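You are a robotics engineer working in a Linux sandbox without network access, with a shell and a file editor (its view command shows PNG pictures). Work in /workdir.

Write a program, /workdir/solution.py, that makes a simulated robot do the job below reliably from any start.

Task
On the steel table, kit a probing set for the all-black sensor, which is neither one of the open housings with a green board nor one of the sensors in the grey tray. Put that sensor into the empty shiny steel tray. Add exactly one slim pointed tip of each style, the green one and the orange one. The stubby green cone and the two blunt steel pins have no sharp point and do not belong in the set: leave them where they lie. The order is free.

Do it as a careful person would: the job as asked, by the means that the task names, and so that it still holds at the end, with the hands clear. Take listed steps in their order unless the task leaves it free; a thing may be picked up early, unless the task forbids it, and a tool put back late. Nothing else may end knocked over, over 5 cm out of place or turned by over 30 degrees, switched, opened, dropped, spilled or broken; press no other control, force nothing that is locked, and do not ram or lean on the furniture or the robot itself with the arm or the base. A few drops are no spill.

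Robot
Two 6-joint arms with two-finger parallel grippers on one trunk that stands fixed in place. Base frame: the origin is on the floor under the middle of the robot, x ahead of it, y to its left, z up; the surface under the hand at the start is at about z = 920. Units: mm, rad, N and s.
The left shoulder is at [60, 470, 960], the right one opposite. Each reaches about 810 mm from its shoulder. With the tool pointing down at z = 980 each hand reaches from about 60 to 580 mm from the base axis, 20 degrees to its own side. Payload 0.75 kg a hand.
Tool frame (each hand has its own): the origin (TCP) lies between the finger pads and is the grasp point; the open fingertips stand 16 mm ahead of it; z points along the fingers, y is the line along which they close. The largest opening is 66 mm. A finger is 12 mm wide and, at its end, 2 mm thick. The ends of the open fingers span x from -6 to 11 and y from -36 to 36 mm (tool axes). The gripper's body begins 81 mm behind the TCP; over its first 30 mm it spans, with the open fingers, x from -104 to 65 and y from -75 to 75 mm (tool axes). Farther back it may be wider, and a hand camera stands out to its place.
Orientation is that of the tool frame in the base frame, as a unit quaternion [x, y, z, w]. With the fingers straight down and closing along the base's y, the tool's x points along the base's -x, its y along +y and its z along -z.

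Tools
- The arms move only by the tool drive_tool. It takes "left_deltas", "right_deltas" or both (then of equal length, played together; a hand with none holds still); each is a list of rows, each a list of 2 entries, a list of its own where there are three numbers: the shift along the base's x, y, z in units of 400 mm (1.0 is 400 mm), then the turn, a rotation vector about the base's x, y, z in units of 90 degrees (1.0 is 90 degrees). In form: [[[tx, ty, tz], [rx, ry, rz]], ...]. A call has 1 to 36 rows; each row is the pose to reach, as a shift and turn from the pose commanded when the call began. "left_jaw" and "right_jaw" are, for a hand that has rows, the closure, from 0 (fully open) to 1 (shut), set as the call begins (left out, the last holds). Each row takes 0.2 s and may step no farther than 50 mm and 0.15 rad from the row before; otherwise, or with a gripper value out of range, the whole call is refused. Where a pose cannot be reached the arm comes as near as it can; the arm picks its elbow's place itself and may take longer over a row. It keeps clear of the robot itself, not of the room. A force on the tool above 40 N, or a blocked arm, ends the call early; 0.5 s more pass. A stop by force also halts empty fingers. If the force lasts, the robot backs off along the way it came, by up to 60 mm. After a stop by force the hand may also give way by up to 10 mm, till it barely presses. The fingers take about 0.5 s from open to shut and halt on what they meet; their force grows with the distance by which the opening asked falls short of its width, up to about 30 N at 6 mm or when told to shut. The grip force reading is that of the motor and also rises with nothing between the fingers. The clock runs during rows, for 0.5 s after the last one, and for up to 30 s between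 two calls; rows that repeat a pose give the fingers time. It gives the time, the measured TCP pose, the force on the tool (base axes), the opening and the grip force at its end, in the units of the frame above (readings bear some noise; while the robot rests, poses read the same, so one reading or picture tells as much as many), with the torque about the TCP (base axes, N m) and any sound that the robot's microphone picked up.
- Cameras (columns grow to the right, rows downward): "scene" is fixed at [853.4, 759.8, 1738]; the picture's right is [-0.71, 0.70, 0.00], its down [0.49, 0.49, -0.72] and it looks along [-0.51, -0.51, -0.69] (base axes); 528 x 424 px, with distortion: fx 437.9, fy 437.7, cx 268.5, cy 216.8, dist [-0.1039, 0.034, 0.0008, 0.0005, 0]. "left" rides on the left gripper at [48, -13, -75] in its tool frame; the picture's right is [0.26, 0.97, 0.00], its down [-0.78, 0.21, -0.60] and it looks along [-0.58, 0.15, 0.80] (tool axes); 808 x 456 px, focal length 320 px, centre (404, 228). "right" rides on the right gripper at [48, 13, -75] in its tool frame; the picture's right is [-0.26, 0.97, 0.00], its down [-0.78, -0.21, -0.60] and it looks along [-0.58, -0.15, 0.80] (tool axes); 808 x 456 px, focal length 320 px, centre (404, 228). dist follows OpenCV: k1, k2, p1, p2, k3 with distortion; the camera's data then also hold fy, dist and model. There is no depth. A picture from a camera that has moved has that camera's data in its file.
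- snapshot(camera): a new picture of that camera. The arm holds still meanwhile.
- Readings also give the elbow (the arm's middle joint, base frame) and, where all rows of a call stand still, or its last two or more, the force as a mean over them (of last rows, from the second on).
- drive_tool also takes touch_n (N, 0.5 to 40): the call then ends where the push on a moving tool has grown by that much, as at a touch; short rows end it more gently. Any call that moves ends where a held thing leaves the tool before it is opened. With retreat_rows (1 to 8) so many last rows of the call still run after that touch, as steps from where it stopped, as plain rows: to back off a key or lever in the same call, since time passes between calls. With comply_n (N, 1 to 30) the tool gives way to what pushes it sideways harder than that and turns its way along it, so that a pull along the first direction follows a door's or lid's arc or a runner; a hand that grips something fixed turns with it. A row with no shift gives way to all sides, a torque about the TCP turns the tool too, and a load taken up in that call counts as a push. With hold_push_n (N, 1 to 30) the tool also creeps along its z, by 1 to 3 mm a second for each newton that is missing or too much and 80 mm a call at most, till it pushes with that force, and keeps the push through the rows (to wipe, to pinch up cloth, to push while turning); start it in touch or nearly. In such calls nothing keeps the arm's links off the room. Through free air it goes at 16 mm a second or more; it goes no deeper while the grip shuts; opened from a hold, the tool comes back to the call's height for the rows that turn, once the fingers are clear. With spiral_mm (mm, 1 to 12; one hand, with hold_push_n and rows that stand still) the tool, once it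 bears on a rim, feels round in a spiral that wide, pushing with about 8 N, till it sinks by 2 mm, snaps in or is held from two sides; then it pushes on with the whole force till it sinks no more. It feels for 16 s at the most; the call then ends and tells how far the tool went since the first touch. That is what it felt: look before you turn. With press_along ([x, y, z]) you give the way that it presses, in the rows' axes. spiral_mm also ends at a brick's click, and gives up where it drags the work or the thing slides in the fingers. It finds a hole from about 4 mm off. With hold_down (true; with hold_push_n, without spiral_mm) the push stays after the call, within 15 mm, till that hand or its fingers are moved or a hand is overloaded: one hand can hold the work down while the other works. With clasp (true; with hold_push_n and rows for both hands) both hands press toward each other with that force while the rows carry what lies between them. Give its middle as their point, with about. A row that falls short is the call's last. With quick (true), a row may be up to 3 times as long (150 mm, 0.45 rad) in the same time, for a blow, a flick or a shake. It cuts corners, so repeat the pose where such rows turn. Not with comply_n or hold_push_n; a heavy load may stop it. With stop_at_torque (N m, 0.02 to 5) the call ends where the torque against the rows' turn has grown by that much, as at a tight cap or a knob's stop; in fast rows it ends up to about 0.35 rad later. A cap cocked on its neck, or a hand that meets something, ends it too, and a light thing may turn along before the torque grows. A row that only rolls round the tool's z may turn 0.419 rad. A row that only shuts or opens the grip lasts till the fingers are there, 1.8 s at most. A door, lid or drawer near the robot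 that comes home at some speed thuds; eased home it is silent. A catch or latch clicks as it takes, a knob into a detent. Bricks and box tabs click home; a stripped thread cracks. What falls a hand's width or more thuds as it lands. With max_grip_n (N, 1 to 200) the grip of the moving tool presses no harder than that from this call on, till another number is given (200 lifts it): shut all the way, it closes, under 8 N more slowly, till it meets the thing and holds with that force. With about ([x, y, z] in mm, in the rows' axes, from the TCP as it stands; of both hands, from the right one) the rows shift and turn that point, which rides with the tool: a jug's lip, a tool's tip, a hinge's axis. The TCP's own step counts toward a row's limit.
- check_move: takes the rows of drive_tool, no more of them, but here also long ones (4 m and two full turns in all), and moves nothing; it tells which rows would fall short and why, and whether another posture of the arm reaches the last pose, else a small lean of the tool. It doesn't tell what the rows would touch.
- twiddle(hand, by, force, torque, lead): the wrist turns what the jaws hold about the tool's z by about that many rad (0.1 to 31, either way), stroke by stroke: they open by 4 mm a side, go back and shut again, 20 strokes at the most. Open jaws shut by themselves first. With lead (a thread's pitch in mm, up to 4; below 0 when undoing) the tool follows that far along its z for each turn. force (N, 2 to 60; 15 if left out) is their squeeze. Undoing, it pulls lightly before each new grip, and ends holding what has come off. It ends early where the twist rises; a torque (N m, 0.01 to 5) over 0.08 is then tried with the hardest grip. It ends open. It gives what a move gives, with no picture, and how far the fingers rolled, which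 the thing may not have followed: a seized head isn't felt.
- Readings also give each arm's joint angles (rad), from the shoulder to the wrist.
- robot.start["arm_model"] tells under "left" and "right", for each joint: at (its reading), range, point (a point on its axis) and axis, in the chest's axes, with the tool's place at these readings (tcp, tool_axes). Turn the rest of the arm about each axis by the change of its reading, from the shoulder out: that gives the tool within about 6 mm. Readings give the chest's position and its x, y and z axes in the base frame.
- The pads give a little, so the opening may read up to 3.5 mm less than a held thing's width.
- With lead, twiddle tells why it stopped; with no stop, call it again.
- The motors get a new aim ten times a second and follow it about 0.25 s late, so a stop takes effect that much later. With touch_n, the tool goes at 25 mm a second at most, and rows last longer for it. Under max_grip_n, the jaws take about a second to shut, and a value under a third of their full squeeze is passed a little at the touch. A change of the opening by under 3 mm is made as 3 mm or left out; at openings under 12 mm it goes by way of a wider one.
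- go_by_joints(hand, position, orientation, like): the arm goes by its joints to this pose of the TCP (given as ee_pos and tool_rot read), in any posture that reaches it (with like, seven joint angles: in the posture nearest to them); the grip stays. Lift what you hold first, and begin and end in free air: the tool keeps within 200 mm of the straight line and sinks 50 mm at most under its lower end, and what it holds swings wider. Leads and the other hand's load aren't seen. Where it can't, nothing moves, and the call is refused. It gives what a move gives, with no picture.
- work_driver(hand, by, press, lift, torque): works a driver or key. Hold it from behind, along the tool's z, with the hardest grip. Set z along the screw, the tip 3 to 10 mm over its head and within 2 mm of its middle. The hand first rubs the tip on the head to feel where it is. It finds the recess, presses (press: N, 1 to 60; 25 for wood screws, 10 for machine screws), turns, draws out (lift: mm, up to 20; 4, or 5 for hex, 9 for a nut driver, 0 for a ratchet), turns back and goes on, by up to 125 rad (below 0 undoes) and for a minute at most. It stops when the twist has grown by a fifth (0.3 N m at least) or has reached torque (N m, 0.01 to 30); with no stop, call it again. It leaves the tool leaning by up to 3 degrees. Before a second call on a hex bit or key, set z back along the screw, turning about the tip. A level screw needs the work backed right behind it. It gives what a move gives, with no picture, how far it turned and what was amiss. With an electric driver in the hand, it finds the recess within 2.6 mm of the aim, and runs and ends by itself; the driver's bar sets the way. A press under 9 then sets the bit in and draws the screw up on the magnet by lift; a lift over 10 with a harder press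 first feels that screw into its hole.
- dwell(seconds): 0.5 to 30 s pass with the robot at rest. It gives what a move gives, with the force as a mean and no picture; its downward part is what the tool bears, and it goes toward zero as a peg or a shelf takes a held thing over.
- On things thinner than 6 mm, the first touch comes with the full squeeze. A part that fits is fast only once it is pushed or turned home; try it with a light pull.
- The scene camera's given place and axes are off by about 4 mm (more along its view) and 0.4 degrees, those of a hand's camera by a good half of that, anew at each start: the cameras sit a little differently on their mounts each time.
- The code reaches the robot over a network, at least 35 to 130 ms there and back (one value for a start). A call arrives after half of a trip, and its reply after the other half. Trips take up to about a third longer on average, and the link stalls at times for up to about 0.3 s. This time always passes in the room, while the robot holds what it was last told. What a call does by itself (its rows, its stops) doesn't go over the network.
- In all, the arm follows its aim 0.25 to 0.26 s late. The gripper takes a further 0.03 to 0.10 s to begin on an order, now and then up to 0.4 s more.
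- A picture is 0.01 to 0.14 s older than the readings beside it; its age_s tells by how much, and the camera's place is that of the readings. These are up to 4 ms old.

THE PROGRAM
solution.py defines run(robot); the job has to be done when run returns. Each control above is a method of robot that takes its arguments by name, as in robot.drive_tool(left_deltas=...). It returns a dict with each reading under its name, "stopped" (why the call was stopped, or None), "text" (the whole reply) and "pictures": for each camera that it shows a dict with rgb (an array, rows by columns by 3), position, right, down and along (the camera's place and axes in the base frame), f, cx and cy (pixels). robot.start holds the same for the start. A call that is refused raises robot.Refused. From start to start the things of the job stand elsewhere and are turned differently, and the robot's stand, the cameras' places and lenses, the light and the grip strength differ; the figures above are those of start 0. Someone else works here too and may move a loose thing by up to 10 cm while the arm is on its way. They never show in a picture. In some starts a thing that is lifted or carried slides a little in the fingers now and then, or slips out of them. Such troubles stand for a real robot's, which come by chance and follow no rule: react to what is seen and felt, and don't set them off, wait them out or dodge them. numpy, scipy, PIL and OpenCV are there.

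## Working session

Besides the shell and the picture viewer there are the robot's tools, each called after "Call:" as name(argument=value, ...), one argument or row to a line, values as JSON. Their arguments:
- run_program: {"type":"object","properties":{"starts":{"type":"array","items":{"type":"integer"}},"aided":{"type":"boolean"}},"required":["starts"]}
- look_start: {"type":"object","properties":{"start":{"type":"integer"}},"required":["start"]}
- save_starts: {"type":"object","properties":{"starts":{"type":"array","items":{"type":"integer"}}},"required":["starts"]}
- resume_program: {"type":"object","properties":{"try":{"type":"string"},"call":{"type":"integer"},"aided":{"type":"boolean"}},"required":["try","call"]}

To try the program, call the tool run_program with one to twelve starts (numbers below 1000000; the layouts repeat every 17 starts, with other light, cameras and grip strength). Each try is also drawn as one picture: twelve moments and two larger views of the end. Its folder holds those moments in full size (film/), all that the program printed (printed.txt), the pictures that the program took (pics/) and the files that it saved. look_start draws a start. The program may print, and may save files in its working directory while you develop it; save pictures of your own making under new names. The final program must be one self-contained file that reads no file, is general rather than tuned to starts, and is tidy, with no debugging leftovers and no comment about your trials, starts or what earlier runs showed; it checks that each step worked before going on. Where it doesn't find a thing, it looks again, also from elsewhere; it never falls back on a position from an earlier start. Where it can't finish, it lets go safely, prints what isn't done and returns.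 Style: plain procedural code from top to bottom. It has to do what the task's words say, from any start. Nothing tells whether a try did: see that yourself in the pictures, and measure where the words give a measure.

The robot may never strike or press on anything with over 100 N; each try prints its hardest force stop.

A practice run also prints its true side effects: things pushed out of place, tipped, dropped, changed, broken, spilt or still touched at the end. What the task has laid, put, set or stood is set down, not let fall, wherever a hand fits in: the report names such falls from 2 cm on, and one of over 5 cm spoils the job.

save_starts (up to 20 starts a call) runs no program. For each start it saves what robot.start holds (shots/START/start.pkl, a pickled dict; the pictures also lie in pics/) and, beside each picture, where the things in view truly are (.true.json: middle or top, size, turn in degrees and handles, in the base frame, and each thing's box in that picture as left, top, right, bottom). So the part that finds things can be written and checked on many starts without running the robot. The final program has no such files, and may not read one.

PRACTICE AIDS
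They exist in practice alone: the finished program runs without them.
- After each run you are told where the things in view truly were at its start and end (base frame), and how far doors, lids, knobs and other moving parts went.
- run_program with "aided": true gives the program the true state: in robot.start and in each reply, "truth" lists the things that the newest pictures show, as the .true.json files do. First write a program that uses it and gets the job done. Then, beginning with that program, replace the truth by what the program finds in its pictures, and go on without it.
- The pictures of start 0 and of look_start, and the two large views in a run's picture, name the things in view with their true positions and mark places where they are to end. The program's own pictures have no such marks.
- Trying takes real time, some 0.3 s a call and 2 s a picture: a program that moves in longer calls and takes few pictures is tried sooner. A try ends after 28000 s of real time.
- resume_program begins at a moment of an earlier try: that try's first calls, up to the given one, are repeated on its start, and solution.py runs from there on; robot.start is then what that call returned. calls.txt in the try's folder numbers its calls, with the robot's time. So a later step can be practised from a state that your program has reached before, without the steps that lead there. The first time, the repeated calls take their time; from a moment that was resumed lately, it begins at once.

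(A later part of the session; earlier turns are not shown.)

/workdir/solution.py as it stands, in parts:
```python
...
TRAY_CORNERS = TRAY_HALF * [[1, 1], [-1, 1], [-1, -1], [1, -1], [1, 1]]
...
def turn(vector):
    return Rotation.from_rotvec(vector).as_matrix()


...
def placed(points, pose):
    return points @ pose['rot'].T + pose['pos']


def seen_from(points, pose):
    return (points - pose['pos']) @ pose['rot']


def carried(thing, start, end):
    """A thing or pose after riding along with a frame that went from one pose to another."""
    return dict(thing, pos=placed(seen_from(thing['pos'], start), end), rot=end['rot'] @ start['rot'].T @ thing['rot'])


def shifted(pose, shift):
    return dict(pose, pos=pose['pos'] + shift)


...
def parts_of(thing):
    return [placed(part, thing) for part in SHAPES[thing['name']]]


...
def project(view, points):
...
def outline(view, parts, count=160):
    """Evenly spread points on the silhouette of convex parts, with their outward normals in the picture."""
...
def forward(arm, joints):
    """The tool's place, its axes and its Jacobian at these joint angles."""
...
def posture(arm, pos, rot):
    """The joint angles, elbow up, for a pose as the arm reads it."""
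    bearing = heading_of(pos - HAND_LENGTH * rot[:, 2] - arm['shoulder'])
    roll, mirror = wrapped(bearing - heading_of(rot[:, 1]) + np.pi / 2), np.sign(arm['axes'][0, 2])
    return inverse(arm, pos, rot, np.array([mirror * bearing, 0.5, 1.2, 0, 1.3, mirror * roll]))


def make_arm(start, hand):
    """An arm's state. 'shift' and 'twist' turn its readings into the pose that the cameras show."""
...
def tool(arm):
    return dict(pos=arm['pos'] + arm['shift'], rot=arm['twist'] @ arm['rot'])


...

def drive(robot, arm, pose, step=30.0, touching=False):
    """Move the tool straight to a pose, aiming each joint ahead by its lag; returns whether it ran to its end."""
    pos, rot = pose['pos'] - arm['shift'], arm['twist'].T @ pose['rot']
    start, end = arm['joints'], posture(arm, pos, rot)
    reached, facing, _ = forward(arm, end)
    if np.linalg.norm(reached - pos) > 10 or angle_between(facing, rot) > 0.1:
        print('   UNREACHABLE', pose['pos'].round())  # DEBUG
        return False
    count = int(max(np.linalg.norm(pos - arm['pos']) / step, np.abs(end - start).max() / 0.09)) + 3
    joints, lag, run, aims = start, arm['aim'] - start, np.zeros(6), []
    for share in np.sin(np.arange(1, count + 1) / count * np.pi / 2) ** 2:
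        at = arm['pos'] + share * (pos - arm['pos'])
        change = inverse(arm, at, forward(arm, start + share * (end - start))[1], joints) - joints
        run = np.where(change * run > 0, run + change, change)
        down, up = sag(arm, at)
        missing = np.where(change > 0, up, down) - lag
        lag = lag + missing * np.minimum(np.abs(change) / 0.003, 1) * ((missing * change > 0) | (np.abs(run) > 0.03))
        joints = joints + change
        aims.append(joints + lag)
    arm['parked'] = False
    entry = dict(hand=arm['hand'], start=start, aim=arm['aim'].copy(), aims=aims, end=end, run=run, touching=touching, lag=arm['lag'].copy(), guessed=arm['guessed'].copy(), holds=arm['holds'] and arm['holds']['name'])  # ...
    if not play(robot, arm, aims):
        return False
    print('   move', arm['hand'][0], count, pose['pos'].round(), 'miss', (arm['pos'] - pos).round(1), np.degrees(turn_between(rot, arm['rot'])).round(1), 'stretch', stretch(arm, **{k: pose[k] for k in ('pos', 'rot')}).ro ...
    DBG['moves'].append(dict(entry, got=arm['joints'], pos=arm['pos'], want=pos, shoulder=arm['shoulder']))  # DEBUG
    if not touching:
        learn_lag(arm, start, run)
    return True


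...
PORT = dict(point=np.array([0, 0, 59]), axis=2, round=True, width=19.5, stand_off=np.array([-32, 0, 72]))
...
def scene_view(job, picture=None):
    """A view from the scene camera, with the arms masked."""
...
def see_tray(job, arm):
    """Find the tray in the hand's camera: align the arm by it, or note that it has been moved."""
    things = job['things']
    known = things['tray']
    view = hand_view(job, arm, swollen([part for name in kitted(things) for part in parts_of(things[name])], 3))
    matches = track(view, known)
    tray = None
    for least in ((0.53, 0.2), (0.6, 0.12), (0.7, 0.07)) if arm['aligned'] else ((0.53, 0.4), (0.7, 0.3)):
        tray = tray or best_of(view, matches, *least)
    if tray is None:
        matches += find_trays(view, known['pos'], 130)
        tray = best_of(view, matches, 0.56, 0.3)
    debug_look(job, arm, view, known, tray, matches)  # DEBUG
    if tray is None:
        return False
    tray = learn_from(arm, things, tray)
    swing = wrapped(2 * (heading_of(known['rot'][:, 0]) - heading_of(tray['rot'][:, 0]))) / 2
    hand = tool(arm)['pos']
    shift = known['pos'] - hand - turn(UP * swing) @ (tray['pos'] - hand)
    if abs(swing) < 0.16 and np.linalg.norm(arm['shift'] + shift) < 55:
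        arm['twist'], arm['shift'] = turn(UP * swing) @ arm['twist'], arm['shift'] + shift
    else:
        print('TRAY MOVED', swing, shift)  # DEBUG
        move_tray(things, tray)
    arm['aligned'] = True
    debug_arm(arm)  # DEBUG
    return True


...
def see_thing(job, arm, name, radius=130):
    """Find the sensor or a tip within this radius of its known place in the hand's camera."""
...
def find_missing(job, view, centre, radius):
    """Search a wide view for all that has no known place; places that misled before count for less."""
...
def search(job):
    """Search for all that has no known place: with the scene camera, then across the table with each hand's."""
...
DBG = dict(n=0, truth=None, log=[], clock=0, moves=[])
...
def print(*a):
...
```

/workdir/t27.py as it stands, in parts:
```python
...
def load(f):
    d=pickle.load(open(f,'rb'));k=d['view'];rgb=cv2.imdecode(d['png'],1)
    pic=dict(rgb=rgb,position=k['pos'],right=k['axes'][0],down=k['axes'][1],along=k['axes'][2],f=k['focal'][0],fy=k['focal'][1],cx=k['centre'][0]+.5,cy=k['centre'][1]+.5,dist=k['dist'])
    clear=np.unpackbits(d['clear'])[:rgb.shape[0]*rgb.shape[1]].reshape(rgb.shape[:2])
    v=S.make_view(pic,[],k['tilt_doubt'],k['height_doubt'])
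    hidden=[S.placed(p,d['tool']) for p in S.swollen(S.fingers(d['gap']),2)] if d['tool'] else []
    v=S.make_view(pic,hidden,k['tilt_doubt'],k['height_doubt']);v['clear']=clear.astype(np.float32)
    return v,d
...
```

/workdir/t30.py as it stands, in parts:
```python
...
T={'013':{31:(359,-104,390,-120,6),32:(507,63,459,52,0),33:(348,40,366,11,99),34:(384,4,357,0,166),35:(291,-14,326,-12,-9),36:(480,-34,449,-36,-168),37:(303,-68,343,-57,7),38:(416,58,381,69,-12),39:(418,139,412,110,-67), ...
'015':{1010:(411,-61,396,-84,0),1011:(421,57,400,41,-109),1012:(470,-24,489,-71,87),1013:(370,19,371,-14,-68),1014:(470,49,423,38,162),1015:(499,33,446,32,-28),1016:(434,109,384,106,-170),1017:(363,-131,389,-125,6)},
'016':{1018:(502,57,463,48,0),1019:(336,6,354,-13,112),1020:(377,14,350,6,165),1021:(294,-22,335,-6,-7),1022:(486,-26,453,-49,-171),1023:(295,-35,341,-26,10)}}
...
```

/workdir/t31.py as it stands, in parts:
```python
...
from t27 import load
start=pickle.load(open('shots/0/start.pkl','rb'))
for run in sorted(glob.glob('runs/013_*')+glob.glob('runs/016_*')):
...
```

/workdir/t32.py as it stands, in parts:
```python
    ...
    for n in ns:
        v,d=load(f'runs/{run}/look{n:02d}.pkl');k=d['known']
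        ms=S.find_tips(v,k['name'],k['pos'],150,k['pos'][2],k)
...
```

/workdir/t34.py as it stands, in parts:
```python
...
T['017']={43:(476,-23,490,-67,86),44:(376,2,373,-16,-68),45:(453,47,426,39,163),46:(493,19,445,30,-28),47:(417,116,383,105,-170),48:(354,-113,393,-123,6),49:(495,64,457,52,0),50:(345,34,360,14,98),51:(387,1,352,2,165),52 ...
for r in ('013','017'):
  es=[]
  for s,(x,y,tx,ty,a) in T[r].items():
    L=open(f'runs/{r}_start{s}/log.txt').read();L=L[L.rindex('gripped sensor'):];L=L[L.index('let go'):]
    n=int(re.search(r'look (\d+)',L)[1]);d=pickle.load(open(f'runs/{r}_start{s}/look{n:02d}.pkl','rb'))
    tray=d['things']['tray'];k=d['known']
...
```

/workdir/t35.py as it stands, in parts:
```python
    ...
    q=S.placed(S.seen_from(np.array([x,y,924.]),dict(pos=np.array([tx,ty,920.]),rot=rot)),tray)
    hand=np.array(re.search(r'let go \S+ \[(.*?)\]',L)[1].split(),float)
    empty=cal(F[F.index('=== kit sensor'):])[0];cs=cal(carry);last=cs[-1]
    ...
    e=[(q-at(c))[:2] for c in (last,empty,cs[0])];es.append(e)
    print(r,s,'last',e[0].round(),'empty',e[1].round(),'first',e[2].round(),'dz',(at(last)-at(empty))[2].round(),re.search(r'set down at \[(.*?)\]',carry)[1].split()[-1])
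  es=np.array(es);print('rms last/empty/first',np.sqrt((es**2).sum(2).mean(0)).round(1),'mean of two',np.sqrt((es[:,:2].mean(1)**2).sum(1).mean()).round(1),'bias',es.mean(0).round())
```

View /workdir/z.png

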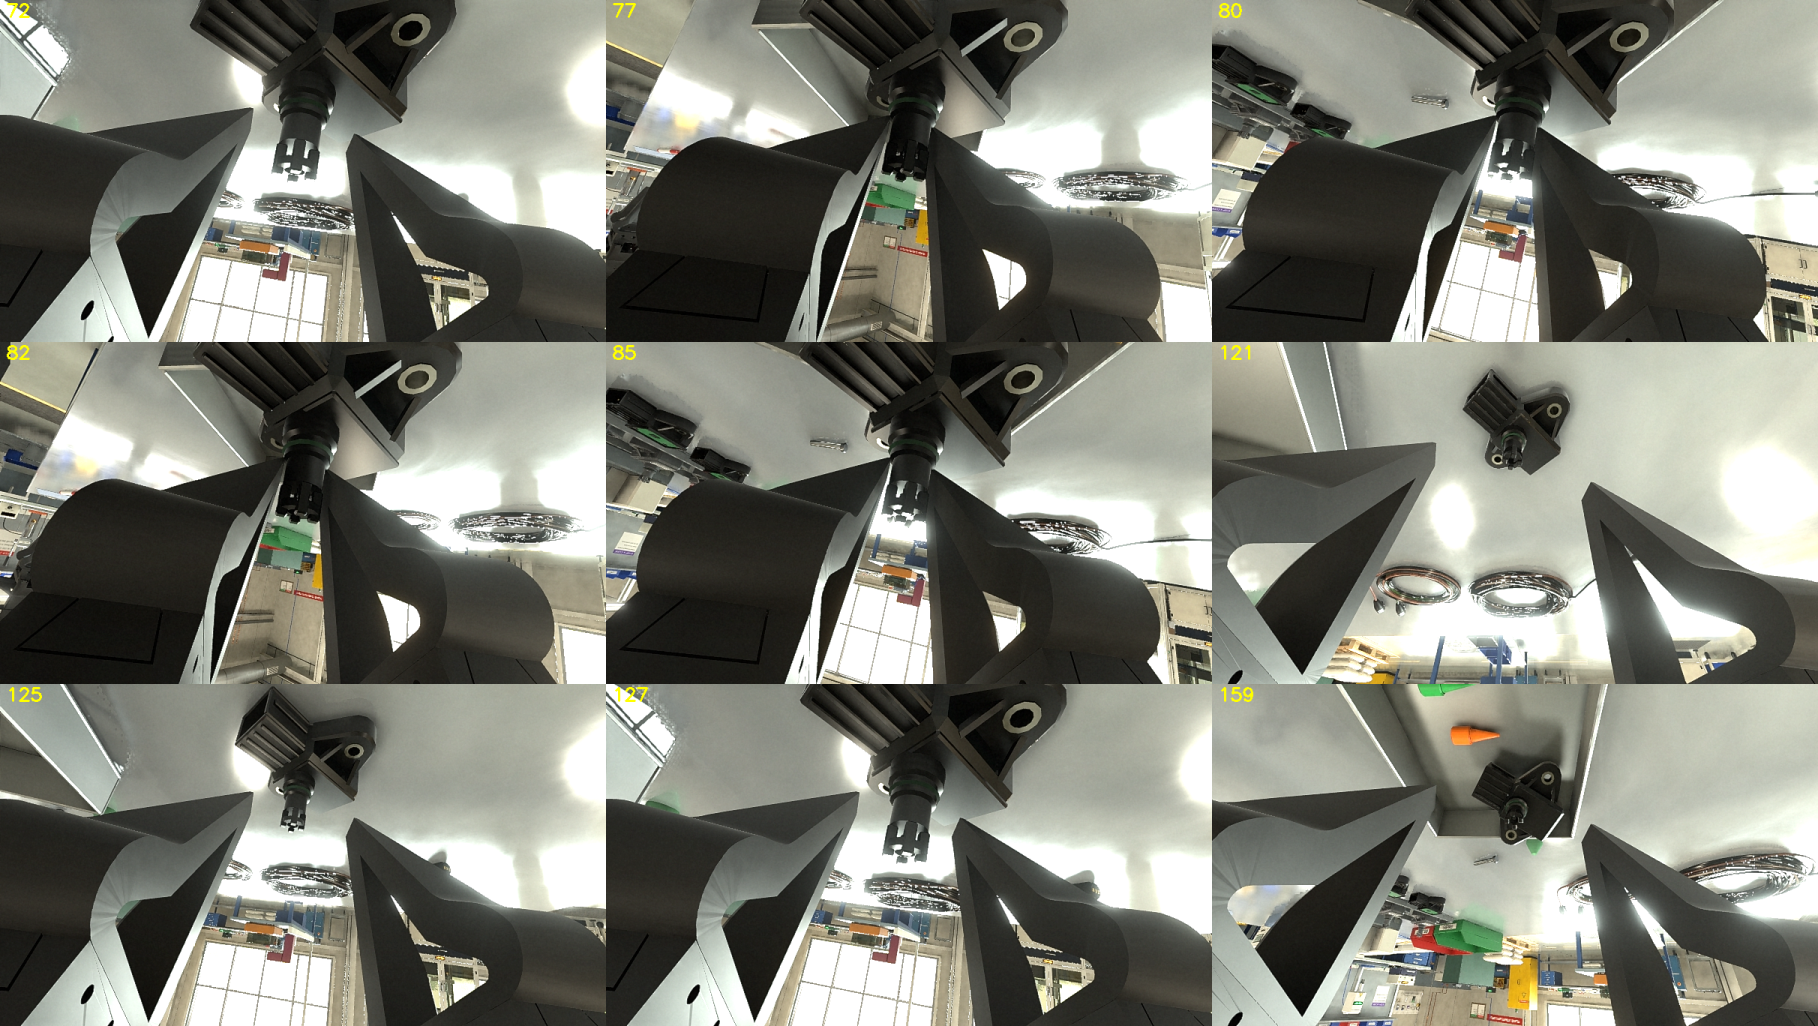

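Call:
run_program(
  starts=[2018],
)

```text
start 2018: the program ran to its end; ended at 178 s after 98 calls; force stops 0; side effects: none; picture: runs/021_start2018/film.png
truly, at the start (base frame, mm): pressure sensor middle [544.0, 265.0, 957.0], turned -49.0 degrees; steel tray middle [447.0, 28.0, 945.0], turned -28.0 degrees; dosing nozzle middle [560.0, -167.0, 927.0], turned 0.0 degrees; dosing nozzle middle [460.0, -167.0, 927.0], turned 0.0 degrees; tumbling cone middle [674.0, -50.0, 932.0], turned -5.0 degrees; eight millimetre gauge pin middle [681.0, -163.0, 925.0], turned 0.0 degrees; nine millimetre gauge pin middle [421.0, 227.0, 926.0], turned 0.0 degrees
truly, at the end (base frame, mm): pressure sensor middle [496.0, 16.0, 961.0], turned -56.0 degrees; steel tray middle [448.0, 29.0, 945.0], turned -28.0 degrees; dosing nozzle middle [435.0, 20.0, 931.0], turned -31.0 degrees; dosing nozzle middle [389.0, 30.0, 931.0], turned -36.0 degrees; tumbling cone middle [674.0, -50.0, 932.0], turned -5.0 degrees; eight millimetre gauge pin middle [681.0, -163.0, 925.0], turned 0.0 degrees; nine millimetre gauge pin middle [421.0, 227.0, 926.0], turned 0.0 degrees; staked housing middle [640.0, -435.0, 937.0], turned -95.0 degrees; returned sensor middle [640.0, -610.0, 961.0], turned 1.0 degrees
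END [2, 1, 1] looks 36 clock 177.8 force 31 cpu 13 [[68.0, 35.0], [24.0, 24.0], [-28.0, -16.0]]
```

Call:
save_starts(
  starts=[2018],
)

```text
shots/2018: start.pkl, pics/000_scene.true.json, pics/000_right.true.json, pics/000_left.true.json
```

```bash
cd /workdir && cat > t36.py <<'E'
# replay the looks of a final-build try from its pictures
import sys,os,json,pickle,glob,numpy as np,cv2
import solution as S
run='/workdir/runs/020_start2018';start=pickle.load(open('shots/2018/start.pkl','rb'))
os.makedirs('runs/replay',exist_ok=True);os.chdir('runs/replay');open('log.txt','w')
def pic(n):
    f=glob.glob(f'{run}/pics/{n:03d}_*.json')[0];p=json.load(open(f));p['rgb']=cv2.imread(f[:-4]+'png')[...,::-1].copy();return f.split('_')[-1][:-5],p
cam=lambda p:dict(pos=np.array(p['position']),rot=np.transpose([p[a] for a in ('right','down','along')]))
class R:
    def snapshot(s,camera): return dict(pictures={camera:s.p})
robot=R();things=dict.fromkeys(('tray',)+S.KIT);arms={h:S.make_arm(start,h) for h in ('left','right')}
home={h:dict(pos=a['pos'],rot=a['rot']) for h,a in arms.items()}
job=dict(robot=robot,arms=arms,things=things,misled={n:[] for n in things},tries={},fallen=set(),slipped=set())
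S.find_missing(job,S.scene_view(job,start['pictures']['scene']),S.MIDDLE,520)
for name,xy,a in (('green tip',(389,30),60),('orange tip',(435,20),60)): things[name]=dict(name=name,pos=np.r_[xy,932.],rot=S.turn(S.UP*np.radians(a)))
def look(n,name,gap,radius=130):
    h,robot.p=pic(n);arm=arms[h];p=S.carried(home[h],cam(start['pictures'][h]),cam(robot.p))
    arm['pos']=p['pos'];arm['rot']=S.Rotation.from_matrix(p['rot']).as_matrix();arm['gap']=gap;S.DBG['clock']=n
    S.see_tray(job,arm) if name=='tray' else S.see_thing(job,arm,name,radius)
    S.print('        tool',S.tool(arm)['pos'].round(),'read',arm['pos'].round())
def grip():
    arm=arms['left'];thing,pose=things['sensor'],S.tool(arm)
    thing=S.shifted(thing,-pose['rot'][:,1]*S.seen_from(S.placed(S.PORT['point'],thing),pose)[1])
    arm['holds']=dict(thing,pos=S.seen_from(thing['pos'],pose),rot=pose['rot'].T@thing['rot'])
look(63,'tray',66);look(66,'sensor',66);look(70,'sensor',43);look(72,'sensor',43,15);grip()
for n in (77,80,82,85,90,92,95,101,105): look(n,'tray',17.4)
arms['left'].update(holds=None,aligned=False)
look(117,'sensor',66);look(119,'tray',66);look(121,'sensor',66);look(125,'sensor',43);look(127,'sensor',43,15);grip()
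for n in (132,134,136,139,143,146,150,153): look(n,'tray',17.4)
arms['left'].update(holds=None)
things['sensor']=dict(name='sensor',pos=np.array([530,10,924.]),rot=S.turn(S.UP*np.radians(-60)))
look(159,'sensor',66);look(162,'sensor',66)
E
ls shots/2018 >/dev/null 2>&1 || sleep 20; python t36.py; tail -n +5 runs/replay/log.txt | paste -sd' ' | sed 's/  look/\nlook/g' | tr -s ' ' | cut -c1-230
```

```text
look 5 t=63 left tray: [448.6 29.7 917.1] yaw 152 tilt 0.8 score 0.73 share 0.68 moved [-4.1 -1. -2.9] twist [-0.7 -0.3 1.3] shift [1.6 1.3 1.5] tool [ 371. 101. 1081.] read [ 369. 100. 1080.] 
look 6 t=66 left sensor: [547.6 265.4 916.3] yaw -50 tilt 1.3 score 0.77 share 1.00 moved [ 0.7 -1.4 -3.7] twist [-0.8 -1.6 1.3] shift [1.6 1.3 4. ] tool [ 499. 279. 1093.] read [ 497. 278. 1089.] 
look 7 t=70 left sensor: [551.2 265.6 922.9] yaw -49 tilt 1.2 score 0.73 share 1.00 moved [-0.4 0.3 2.9] twist [-0.2 -0.6 1.3] shift [1.6 1.3 2.6] tool [ 486. 288. 1035.] read [ 484. 287. 1032.] 
look 8 t=72 left sensor: [548.3 265.8 919.8] yaw -49 tilt 0.4 score 0.67 share 0.51 moved [-0.8 -0.9 -0.2] twist [-0.5 -0.3 1.3] shift [1.6 1.3 2.8] tool [547. 269. 988.] read [545. 267. 986.] 
look 9 t=77 left tray: [454.4 24.3 915.7] yaw 153 tilt 0.9 score 0.77 share 0.19 moved [ 1.6 -6.5 -4.3] twist [-0.8 -1.1 1.8] shift [-3.4 7.7 4.8] tool [ 343. 144. 1071.] read [ 347. 136. 1066.] 
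look 10 t=80 left tray: NONE 0.15/0.35/0.00 0.13/0.28/0.00 0.12/0.31/0.00 tool [ 492. 33. 1069.] read [ 495. 25. 1064.] 
look 11 t=82 left tray: [453. 27.2 916.7] yaw 153 tilt 0.6 score 0.80 share 0.16 moved [ 0.2 -3.5 -3.3] twist [-1. -1.7 2.6] shift [-6.9 10.2 6.5] tool [ 334. 151. 1082.] read [ 341. 140. 1075.] 
look 12 t=85 left tray: NONE 0.18/0.08/0.00 0.12/0.10/0.00 0.11/0.34/0.00 tool [ 494. 29. 1067.] read [ 501. 19. 1061.] 
look 13 t=90 left tray: NONE 0.56/0.20/0.00 0.53/0.19/0.00 0.50/0.16/0.00 tool [ 282. 79. 1090.] read [ 289. 69. 1083.] 
look 14 t=92 left tray: [466.9 37.8 931. ] yaw 155 tilt 1.9 score 0.62 share 0.42 moved [14.1 7.1 11. ] twist [-1.2 0.1 1.5] shift [-13.9 7.7 1.9] tool [ 250. 109. 1097.] read [ 264. 101. 1095.] 
look 15 t=95 left tray: NONE 0.17/0.38/0.00 0.16/0.08/0.00 0.15/0.09/0.00 tool [ 492. 31. 1068.] read [ 506. 23. 1066.] 
look 16 t=101 left tray: [447.6 26.1 922.3] yaw 154 tilt 0.9 score 0.65 share 0.30 moved [-5.1 -4.6 2.3] twist [-1.3 1. 1.4] shift [-5.6 13. 1.2] tool [ 325. 218. 1109.] read [ 330. 205. 1108.] 
look 17 t=105 left tray: NONE 0.19/0.35/0.00 0.17/0.10/0.00 0.16/0.21/0.00 tool [ 493. 31. 1069.] read [ 499. 18. 1068.] 
look 18 t=117 left sensor: [555.1 268.5 915.8] yaw -53 tilt 1.9 score 0.75 share 1.00 moved [ 7.2 3. -4.2] twist [-0.5 -0.7 1.4] shift [-5.6 13. 3.9] tool [ 503. 281. 1094.] read [ 509. 268. 1090.] 
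look 19 t=119 left tray: [462.4 34.7 923.6] yaw 154 tilt 0.6 score 0.71 share 0.75 moved [9.7 3.9 3.6] twist [-1.1 -0.5 0.9] shift [-14.2 11.3 0. ] tool [ 361. 99. 1075.] read [ 375. 87. 1075.] 
look 20 t=121 left sensor: [551.8 266.8 915.5] yaw -53 tilt 0.5 score 0.74 share 1.00 moved [-8.5 -4.1 -4.5] twist [-1.2 -1. 0.9] shift [-14.2 11.3 3.9] tool [ 500. 283. 1094.] read [ 514. 271. 1090.] 
look 21 t=125 left sensor: [554.1 267.2 922.5] yaw -53 tilt 1.2 score 0.74 share 0.99 moved [0.6 0.8 2.5] twist [-0.2 -0.5 0.9] shift [-14.2 11.3 2.4] tool [ 489. 291. 1033.] read [ 504. 279. 1031.] 
look 22 t=127 left sensor: [551.6 268.4 919.8] yaw -54 tilt 0.8 score 0.69 share 0.50 moved [-1.6 -0.9 -0.2] twist [-0.4 0.2 0.9] shift [-14.2 11.3 2.5] tool [551. 270. 989.] read [565. 258. 986.] 
look 23 t=132 left tray: [454. 23.1 913.9] yaw 153 tilt 1.2 score 0.79 share 0.18 moved [ 1.2 -7.7 -6.1] twist [-0.9 -0.8 1.4] shift [-19.3 19.4 5.7] tool [ 342. 146. 1074.] read [ 361. 127. 1069.] 
look 24 t=134 left tray: NONE 0.13/0.26/0.00 0.12/0.33/0.00 0.12/0.09/0.00 tool [ 492. 33. 1074.] read [ 511. 13. 1069.] 
look 25 t=136 left tray: [453.4 25.5 915.2] yaw 152 tilt 0.9 score 0.79 share 0.18 moved [ 0.6 -5.2 -4.8] twist [-1.1 -1.7 2.5] shift [-24.5 23.2 8.3] tool [ 331. 154. 1086.] read [ 356. 130. 1078.] 
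look 26 t=139 left tray: NONE 0.14/0.19/0.00 0.13/0.26/0.00 0.11/0.28/0.00 tool [ 492. 32. 1073.] read [ 516. 9. 1065.] 
look 27 t=143 left tray: [467.2 46.3 926.8] yaw 154 tilt 1.1 score 0.63 share 0.20 moved [14.5 15.6 6.8] twist [-2.2 -1.5 1.8] shift [-38.2 12.9 1.3] tool [ 265. 71. 1085.] read [ 303. 58. 1084.] 
look 28 t=146 left tray: NONE 0.27/0.10/0.00 0.23/0.13/0.00 0.19/0.11/0.00 tool [ 495. 39. 1071.] read [ 533. 26. 1070.] 
look 29 t=150 left tray: [454.7 25.8 929.5] yaw 152 tilt 1.5 score 0.62 share 0.39 moved [ 2. -4.9 9.5] twist [-2.4 -0. 3. ] shift [-37.3 14.4 -3.4] tool [ 255. 114. 1098.] read [ 292. 99. 1101.] 
look 30 t=153 left tray: NONE 0.23/0.27/0.00 0.23/0.27/0.00 0.20/0.15/0.00 tool [ 493. 31. 1073.] read [ 530. 16. 1076.] 
look 31 t=159 left sensor: [520.8 15.3 933.7] yaw -61 tilt 3.6 score 0.62 share 1.00 moved [-9.2 5.3 9.7] twist [-2.6 3.5 3.1] shift [-37.3 14.4 -7.2] tool [ 413. 96. 1087.] read [ 450. 82. 1094.] 
look 32 t=162 left sensor: [510.9 14. 924. ] yaw -61 tilt 1.1 score 0.64 share 1.00 moved [ 0.1 -0.4 0. ] twist [-2.7 4.6 3.1] shift [-37.3 14.4 -5.8] tool [ 419. 93. 1094.] read [ 457. 79. 1099.]
```

```bash
cd /workdir && python - <<'E'
import cv2,numpy as np,pickle
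import solution as S
from t27 import load
ims=[]
for f in ('replay/look09','replay/look10','replay/look12','replay/look15','021_start2018/look29','021_start2018/look31'):
    v,d=load(f'runs/{f}.pkl');im=cv2.convertScaleAbs(np.ascontiguousarray(v['rgb'][...,::-1]),alpha=1.5);t=d['known']
    if t['name']=='tray':
      for z,c in ((50,(255,200,0)),(0,(0,200,255))):
        p=np.vstack([np.linspace(np.r_[a,z],np.r_[b,z],40) for a,b in zip(S.TRAY_CORNERS,S.TRAY_CORNERS[1:])])
        for u in S.project(v,S.placed(p,t)): cv2.circle(im,tuple(np.clip(u,-999,1999).round().astype(int)),1,c,-1)
    if d['holds']:
        for u in S.project(v,S.outline(v,[S.placed(p,d['tool']) for p in S.parts_of(d['holds'])])[0]): cv2.circle(im,tuple(np.clip(u,-999,1999).round().astype(int)),1,(0,0,255),-1)
    cv2.putText(im,f,(8,290),0,.7,(0,255,255),2);ims.append(im[:300])
cv2.imwrite('z.png',np.vstack([np.hstack(ims[i:i+2]) for i in range(0,6,2)]))
E
sed -n '/=== kit sensor/,/=== check/p' runs/021_start2018/log.txt | grep -v force | cut -c1-150 | tail -32
```

```text
  look 26 t=129 left sensor: [550.5 264.4 923.3] yaw -49 tilt 1.2 score 0.72 share 1.00 moved [-0.2  0.9  3.3]
      twist [-0.1 -0.5  1.4] shift [1.4 0.3 2.5]
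   move l 8 [547. 267. 987.] miss [1.6 1.  1.8] [-0.  -0.3  0.3] stretch 461.0 gap 42.8
  look 27 t=132 left sensor: [548.6 264.8 920.3] yaw -49 tilt 1.1 score 0.71 share 0.49 moved [-0.2 -1.2  0.3]
      twist [-0.4  0.5  1.4] shift [1.4 0.3 2.2]
  off at grasp [ 2.5 -3.4  0.2] True
   move l 3 [546. 265. 987.] miss [0.1 2.2 1.4] [-0.1 -0.  -0. ] stretch 458.0 gap 42.8
  look 28 t=134 left sensor: [547.3 264.7 919.4] yaw -49 tilt 0.4 score 0.71 share 0.52 moved [-0.2  0.2 -0.6]
      twist [-0.4  0.9  1.4] shift [1.4 0.3 2.8]
  off at grasp [ 1.2 -2.1  1.6] True
  gripped sensor 17.3 [ 4.  -2.  10.2]
   move l 7 [ 545.  267. 1071.] miss [-1.8  0.9  1.2] [ 0.4  0.  -0.2] stretch 497.0 gap 17.3
   move l 10 [ 347.  137. 1072.] miss [-0.1  2.4  0.3] [ 0.2 -0.2  0.2] stretch 405.0 gap 17.3
  look 29 t=141 left tray: [452.6  25.6 914.6] yaw 154 tilt 1.0 score 0.79 share 0.18 moved [-0.1 -5.1 -5.4]
      twist [-0.9  0.1  0.6] shift [0.6 8.2 5.6]
  place [-36. -18.  74.] lean 33.0 tilt 0.0 cost 4.1
   move l 15 [ 493.   31. 1070.] miss [-0.8  1.2 -1.1] [ 0.3  0.5 -0. ] stretch 579.0 gap 17.3
  look 30 t=146 left tray: NONE 0.17/0.26/0.00 0.17/0.36/0.00 0.12/0.12/0.00
   move l 14 [ 336.  148. 1082.] miss [-0.2  1.  -0.9] [ 0.4 -0.4 -0. ] stretch 406.0 gap 17.3
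  look 31 t=150 left tray: [453.4  27.9 917.2] yaw 153 tilt 0.6 score 0.78 share 0.17 moved [ 0.6 -2.8 -2.8]
      twist [-1.1 -0.5  1.3] shift [-3.1 10.1  6.8]
  place [-36. -18.  74.] lean 33.0 tilt 0.0 cost 4.5
   move l 15 [ 493.   31. 1070.] miss [-0.9  0.3 -0.7] [ 0.   0.1 -0.1] stretch 579.0 gap 17.0
  look 32 t=154 left tray: NONE 0.16/0.09/0.00 0.15/0.29/0.00 0.13/0.12/0.00
   move l 9 [493.  31. 991.] miss [ 0.1 -1.9 10.5] [-0.9 -1.1 -0.4] stretch 567.0 gap 17.0
  set down at [ 0.1 -1.9  7.5] 3 17.0
  let go 17.0 [ 493.   29. 1001.]
   move l 5 [ 493.   30. 1046.] miss [ 0.  -0.6 -0.7] [ 0.   0.2 -0.5] stretch 581.0 gap 30.3
   move l 9 [ 425.   86. 1090.] miss [ 0.8 -0.4 -3.1] [ 0.2  0.2 -0.1] stretch 570.0 gap 66.0
  look 33 t=166 left sensor: [494.   29.3 935.2] yaw -55 tilt 2.0 score 0.54 share 1.00 moved [-2.6  2.2 11.2]
      twist [-0.5  1.4  1.3] shift [-3.1 10.1 -1.7]
=== check
```

View /workdir/z.png

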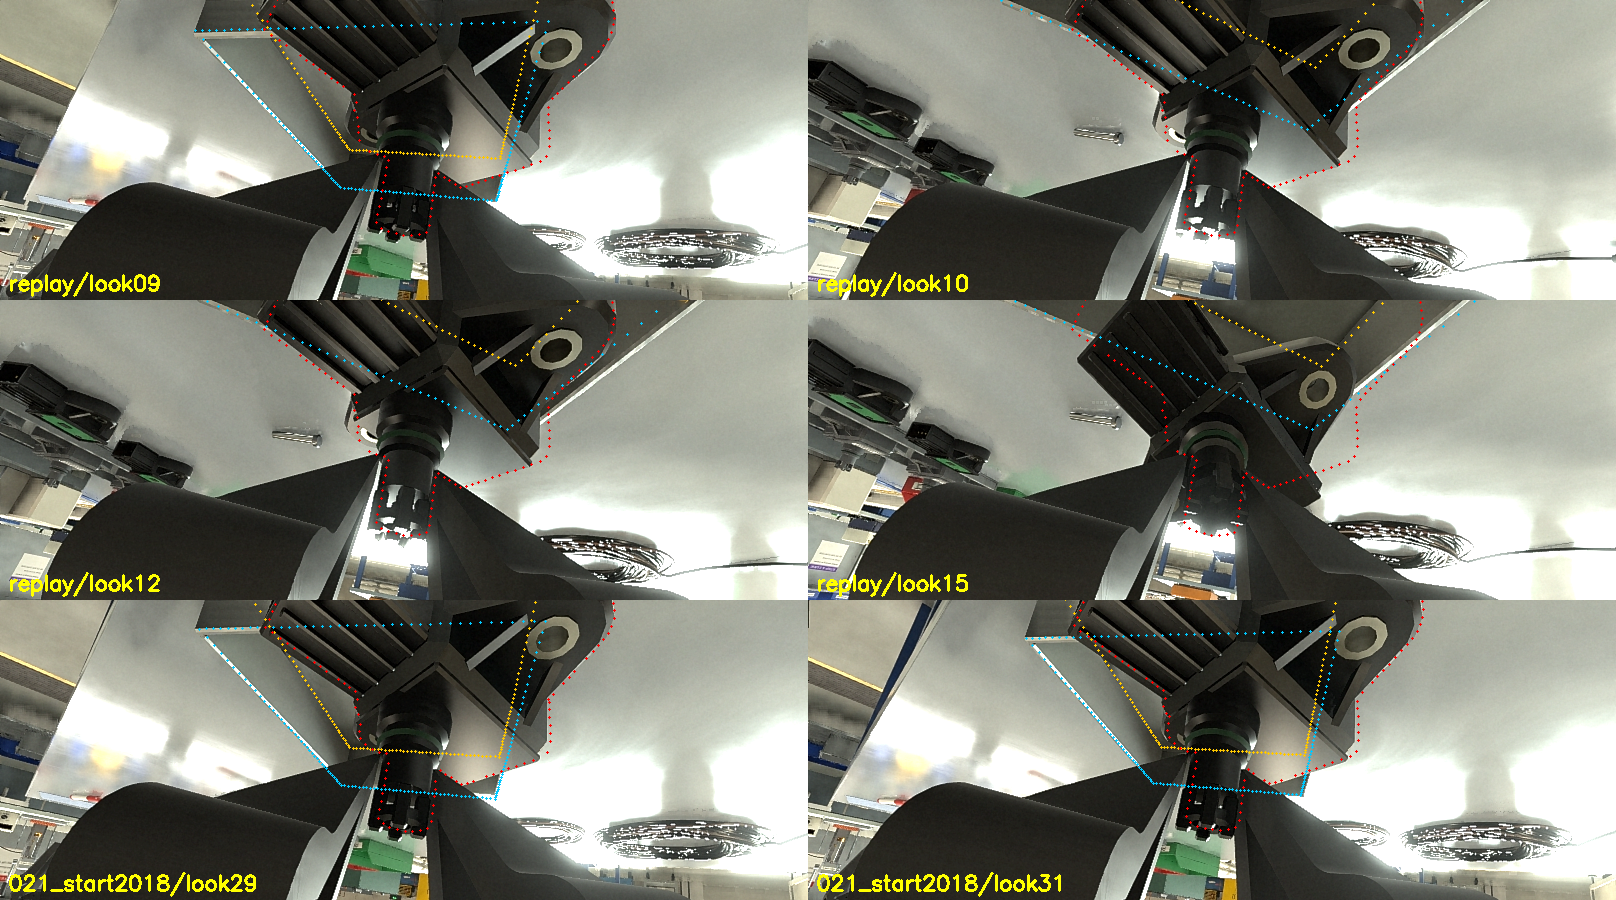

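```bash
cd /workdir && cat > t37.py <<'E'
import re,sys,numpy as np,glob,pickle
import solution as S
src=open('t34.py').read();exec(src.split("for r in ('013'")[0])
T['018']={1019:(353,42,366,11,99),1022:(456,-31,448,-34,-169),1023:(308,-77,344,-56,8),1024:(422,80,379,78,-12)}
T['021']={2018:(496,16,448,29,-28)}
arm=S.make_arm(pickle.load(open('shots/0/start.pkl','rb')),'left')
vec=lambda a:np.array(a.split(),float)
def cal(t):
    return [dict(n=int(n),tw=np.radians(vec(a)),sh=vec(b),share=float(s),name=nm) for n,nm,s,a,b in re.findall(r'look (\d+) t=\d+ left (\w+): \[.*share (\S+).*\n\s+twist \[(.*?)\] shift \[(.*?)\]',t)]
D=[]
for r in ('013','016','017','018','021'):
  for s,(x,y,tx,ty,a) in T[r].items():
    run=f'runs/{r}_start{s}';F=open(run+'/log.txt').read()
    if 'TRAY MOVED' in F: continue
    L=F[F.rindex('gripped sensor'):];carry=L[:L.index('let go')];L=L[L.index('let go'):]
    if 'left' not in carry: continue
    n=int(re.search(r'look (\d+)',L)[1]);d=pickle.load(open(f'{run}/look{n:02d}.pkl','rb'))
    tray=d['things']['tray'];k=d['known'];rot=S.turn(S.UP*np.radians(a))
    if rot[:,0]@tray['rot'][:,0]<0: rot=S.turn(S.UP*np.pi)@rot
    q=S.placed(S.seen_from(np.array([x,y,924.]),dict(pos=np.array([tx,ty,920.]),rot=rot)),tray)
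    cs=cal(F);prev=dict(tw=np.zeros(3),sh=np.zeros(3))
    for c in cs:
        t=pickle.load(open(f"{run}/look{c['n']:02d}.pkl",'rb'));c['load']=t['holds'] is not None;t=t['tool']
        c['q']=S.posture(arm,t['pos']-prev['sh'],S.turn(prev['tw']).T@t['rot']);prev=c
    cs=[c for c in cs if c['n']<n];last=cs[-1]
    moves=[m for m in pickle.load(open(run+'/moves.pkl','rb')) if m['holds']=='sensor' and m['touching']]
    hand=vec(re.search(r'let go \S+ \[(.*?)\]',L)[1]);dz=vec(re.findall(r'set down at \[(.*?)\]',carry)[-1])[2]
    D.append(dict(name=f'{r} {s}',cs=cs,q1=moves[-1]['got'],lever=k['pos']+[0,0,dz]-hand,err=q-k['pos']-[0,0,dz]))
pickle.dump(D,open('cal.pkl','wb'))
J=lambda q:S.forward(arm,q)[2]
def error(d,sh,tw):
    last=d['cs'][-1];return d['err']-(sh-last['sh'])-np.cross(tw-last['tw'],d['lever'])
def joint(d,c,sig=np.ones(6)*.035):
    J0=J(c['q']);R=np.diag(np.r_[5,5,3,.006,.006,.012]**2);P=np.diag(sig**2)
    dl=P@J0.T@np.linalg.solve(J0@P@J0.T+R,np.r_[c['sh'],c['tw']]);x=(J(d['q1'])-J0)@dl
    return error(d,c['sh']+x[:3],c['tw']+x[3:]),dl
E=[]
for d in D:
    e=[c for c in d['cs'] if c['name']=='tray' and not c['load']][-1];f=[c for c in d['cs'] if c['load'] and c['n']>e['n']][0]
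    row=[d['err'],error(d,e['sh'],e['tw']),joint(d,e)[0],error(d,f['sh'],f['tw']),joint(d,f)[0]];E.append(row)
    print(d['name'],*[x.round().astype(int) for x in row],np.degrees(joint(d,e)[1]).round(1),(d['q1']-e['q']).round(1))
E=np.array(E);print('last, empty, empty+J, first, first+J');print(np.sqrt((E[...,:2]**2).sum(2).mean(0)).round(1),E[...,2].mean(0).round(1),E[...,2].std(0).round(1))
E
python t37.py
```

```text
013 31 [ 5  4 -7] [  0  -1 -11] [ 1  1 -9] [ 3  4 -8] [ 7  2 -5] [ 0.8  0.6 -1.4 -1.5  2.3 -3.6] [-0.   0.2  0.1  0.1 -0.5  0. ]
013 32 [-2 -7 -2] [  5  -1 -12] [-3 -4 -9] [ 0 -5 -2] [-2 -6 -7] [-2.9 -0.1 -2.1  3.2  5.6 -0.3] [-0.1  0.3 -0.1  0.  -0.6 -0.2]
013 33 [4 0 1] [ 4  0 -7] [-4 -5 -4] [ 1 -2  2] [-2 -6  4] [-2.4  0.2 -1.2  3.   2.5 -1. ] [ 0.   0.1  0.2 -0.3 -0.6  0.6]
013 34 [-4  3 -1] [ -5  -2 -12] [ 0  4 -8] [-4  1 -3] [ 2  3 -1] [ 0.1 -0.  -1.4 -3.2  4.  -4.6] [-0.1  0.3  0.   0.3 -0.6 -0.4]
013 35 [0 7 0] [ 7  7 -1] [1 3 0] [ 3  4 -1] [-3  1  1] [-1.9  0.5  0.1  3.4 -0.4  1.5] [ 0.1  0.1  0.3 -0.1 -0.8  0. ]
013 36 [-1  8 -7] [-5 -3 -2] [-2 -1 -1] [ 0  1 -3] [ 1  0 -2] [ 0.4 -0.  -0.4 -2.9  0.7  0.4] [-0.1  0.2  0.   0.1 -0.6 -0.1]
013 37 [-5 -4 -5] [-5 -3 -3] [ 0 -1 -1] [-6 -2 -9] [-5 -4 -7] [ 1.1  0.4  0.2 -3.9  1.  -0.3] [ 0.   0.1  0.1 -0.  -0.6  0.1]
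013 38 [ 4 -1  4] [ 8  4 -2] [ 1  1 -3] [5 7 4] [ 5  7 -1] [-1.  -1.7  1.7  2.4  1.1 -1.6] [-0.1  0.3  0.1 -0.  -0.9 -0. ]
013 39 [-1 -9  1] [-1 -1  0] [ 0  1 -1] [-2 -5 -5] [-3 -3 -6] [ 1.3 -0.7  0.2 -0.1 -0.5 -1.8] [-0.1  0.2  0.2 -0.3 -0.7  0.4]
013 40 [-6  2 -9] [-3 -5 -6] [-2 -3 -5] [-4 -5 -5] [-3 -4 -5] [-0.2 -0.3 -0.4 -0.7  1.3  1.4] [-0.1  0.2  0.   0.2 -0.7 -0.3]
013 41 [ 5 -2  2] [ 6 19 -7] [ 8 27 -3] [1 0 0] [-1  1 -6] [ 1.7  0.8 -3.  -1.7  5.6  0.7] [-0.1  0.2  0.1 -0.  -0.7 -0. ]
013 42 [-1 -3 -2] [-2 -2 -2] [ 2  3 -3] [-2 -4 -4] [ 1  1 -5] [ 2.5 -0.6 -0.  -2.9 -1.5 -1.5] [-0.1  0.3  0.   0.1 -0.5 -0.1]
016 1018 [ 1 -6 -3] [ 4 -2 -6] [  0  -4 -10] [ 2  1 -1] [-1  0 -6] [-2.1 -1.5  2.1  2.4 -0.3  0.2] [-0.2  0.3 -0.2  0.4 -0.3 -0.9]
016 1020 [-2  5 -1] [-5  0 -4] [-2 -1  1] [-3  5 -2] [ 0  0 12] [-0.   2.2 -2.2 -3.1  1.  -4.5] [-0.2  0.2  0.1  0.3 -0.6 -0.4]
016 1021 [-4  2  4] [  2   4 -13] [-10   2  -7] [-2  4  3] [-4  2  6] [-1.   1.2 -3.1  3.1  5.   1.2] [ 0.1  0.2  0.1 -0.4 -0.6  0.6]
016 1022 [ -8  31 -17] [-2 14 -8] [ 4 14 -5] [  3  14 -14] [  4  14 -13] [ 1.4 -0.4  1.4 -4.4 -2.3  3. ] [-0.2  0.3 -0.1  0.3 -0.5 -0.5]
016 1023 [-3  4 -6] [ -4 -26  -7] [ -1 -23  -4] [  1 -17  -7] [  3 -16  -8] [-0.1 -0.1 -0.1 -2.8  1.8 -2.1] [-0.   0.1  0.3  0.3 -0.7 -0.4]
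017 43 [-3 -2  1] [-3 -2 -1] [ 0 -1  1] [ 6  0 -6] [10  0 -5] [ 0.4  0.3 -0.7 -2.9  1.1  0.4] [-0.1  0.2 -0.   0.2 -0.4 -0.4]
017 44 [ 1 -6 -1] [-6  0 -1] [-3 -1 -1] [-14  -5   0] [-14 -15   8] [-1.3  0.9 -1.  -0.1 -1.6 -0.8] [ 0.1  0.2  0.2 -0.6 -0.6  0.9]
017 45 [-8 -6  6] [2 6 0] [-3  4 -3] [ 0  6 -2] [-3  5 -3] [-1.3  0.5 -0.5  2.6 -0.5 -2. ] [-0.2  0.3 -0.1  0.4 -0.3 -0.9]
017 46 [-2 -7  5] [0 0 1] [ 1  4 -2] [ 6  0 -2] [ 6  6 -7] [ 1.  -0.9  1.  -0.1 -1.2  1.6] [ 0.   0.4 -0.3 -0.4 -0.3  0.6]
017 47 [-3  1 -1] [-1 -1  0] [ 3  0 -1] [-7 -3  0] [-6 -6  1] [ 0.4 -0.2  0.9 -1.7 -1.   0.7] [-0.1  0.3  0.1  0.1 -0.6 -0.1]
017 48 [-2 -9 -5] [3 5 4] [8 5 7] [-8 -5 -7] [-7 -5 -9] [ 1.7  0.4  0.8 -4.8 -1.7 -1.5] [-0.   0.2 -0.1  0.2 -0.4 -0.2]
017 49 [-3 -2  4] [ 2  2 -1] [-2  0 -1] [6 0 3] [6 1 0] [-1.6 -0.4  0.   2.2  1.3  0.5] [-0.1  0.3 -0.   0.1 -0.6 -0.3]
017 50 [ -3 -14  -2] [ 4  0 -7] [-5 -2 -4] [-17  -6   0] [-25 -10  -6] [-3.2  0.6 -2.3  3.7  3.8 -0.4] [ 0.   0.1  0.2  0.  -0.6 -0.3]
017 51 [ 2  2 -5] [ -6   0 -10] [-1  5 -5] [  2   4 -13] [ 16   7 -11] [ 0.1  0.3 -1.2 -3.8  3.1 -4.4] [-0.1  0.3  0.   0.3 -0.6 -0.3]
017 52 [ 2  7 -3] [ 11  17 -14] [11 20 -7] [22  1 -9] [ 26   4 -12] [-0.3  2.  -3.2  0.6  5.1  4.1] [-0.1  0.3 -0.   0.1 -0.6 -0.2]
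017 53 [ 1  7 -6] [-4  0 -1] [2 5 1] [-7 -4 -5] [-6 -5 -1] [ 2.7  1.1 -1.6 -4.1 -0.2  1.9] [-0.2  0.2  0.   0.1 -0.6 -0.1]
017 54 [-19   6  -1] [-7 -1 -3] [0 1 0] [-21  -3  -6] [-20  -2  -8] [ 1.2 -0.1  0.7 -3.8  1.   0. ] [ 0.   0.1  0.2  0.2 -0.6 -0.3]
018 1019 [ 0  0 -1] [ 5  2 -1] [ 3  1 -1] [ 0 -1  2] [-3 -2  0] [-0.8 -0.3  0.5  1.7  0.1  0.8] [-0.1  0.1  0.2  0.1 -0.6 -0.3]
018 1022 [-19 -10  -6] [ -6  -6 -11] [-6 -4 -9] [-19 -10  -6] [-22 -17  -2] [ 0.2  1.2 -3.7 -1.5  4.1 -0. ] [-0.   0.3 -0.1 -0.1 -0.5  0.1]
018 1023 [-2 -2 -5] [-2  0 -1] [ 1  3 -1] [-3 -1 -8] [ -4  -2 -10] [ 0.6 -0.5  1.  -4.1  0.6 -1. ] [ 0.1  0.2  0.1 -0.  -0.6  0.1]
018 1024 [3 4 3] [ 3 -5 -1] [ -5 -13  -1] [ 0  1 -2] [-1  0  2] [-2.2  0.3 -0.2  2.5  0.2 -2.7] [-0.1  0.2  0.2  0.  -0.8 -0.1]
021 2018 [ 5 -8 -7] [ 0  1 -2] [ 0  2 -2] [ 2 -6 -6] [ -1  -7 -10] [-0.2 -0.2  0.1 -0.  -0.7  1.1] [ 0.   0.4 -0.3 -0.3 -0.3  0.6]
last, empty, empty+J, first, first+J
[ 9.7  8.6  9.   9.8 11.7] [-2.1 -4.4 -3.  -3.6 -3.6] [4.7 4.6 3.6 4.2 5.6]
```

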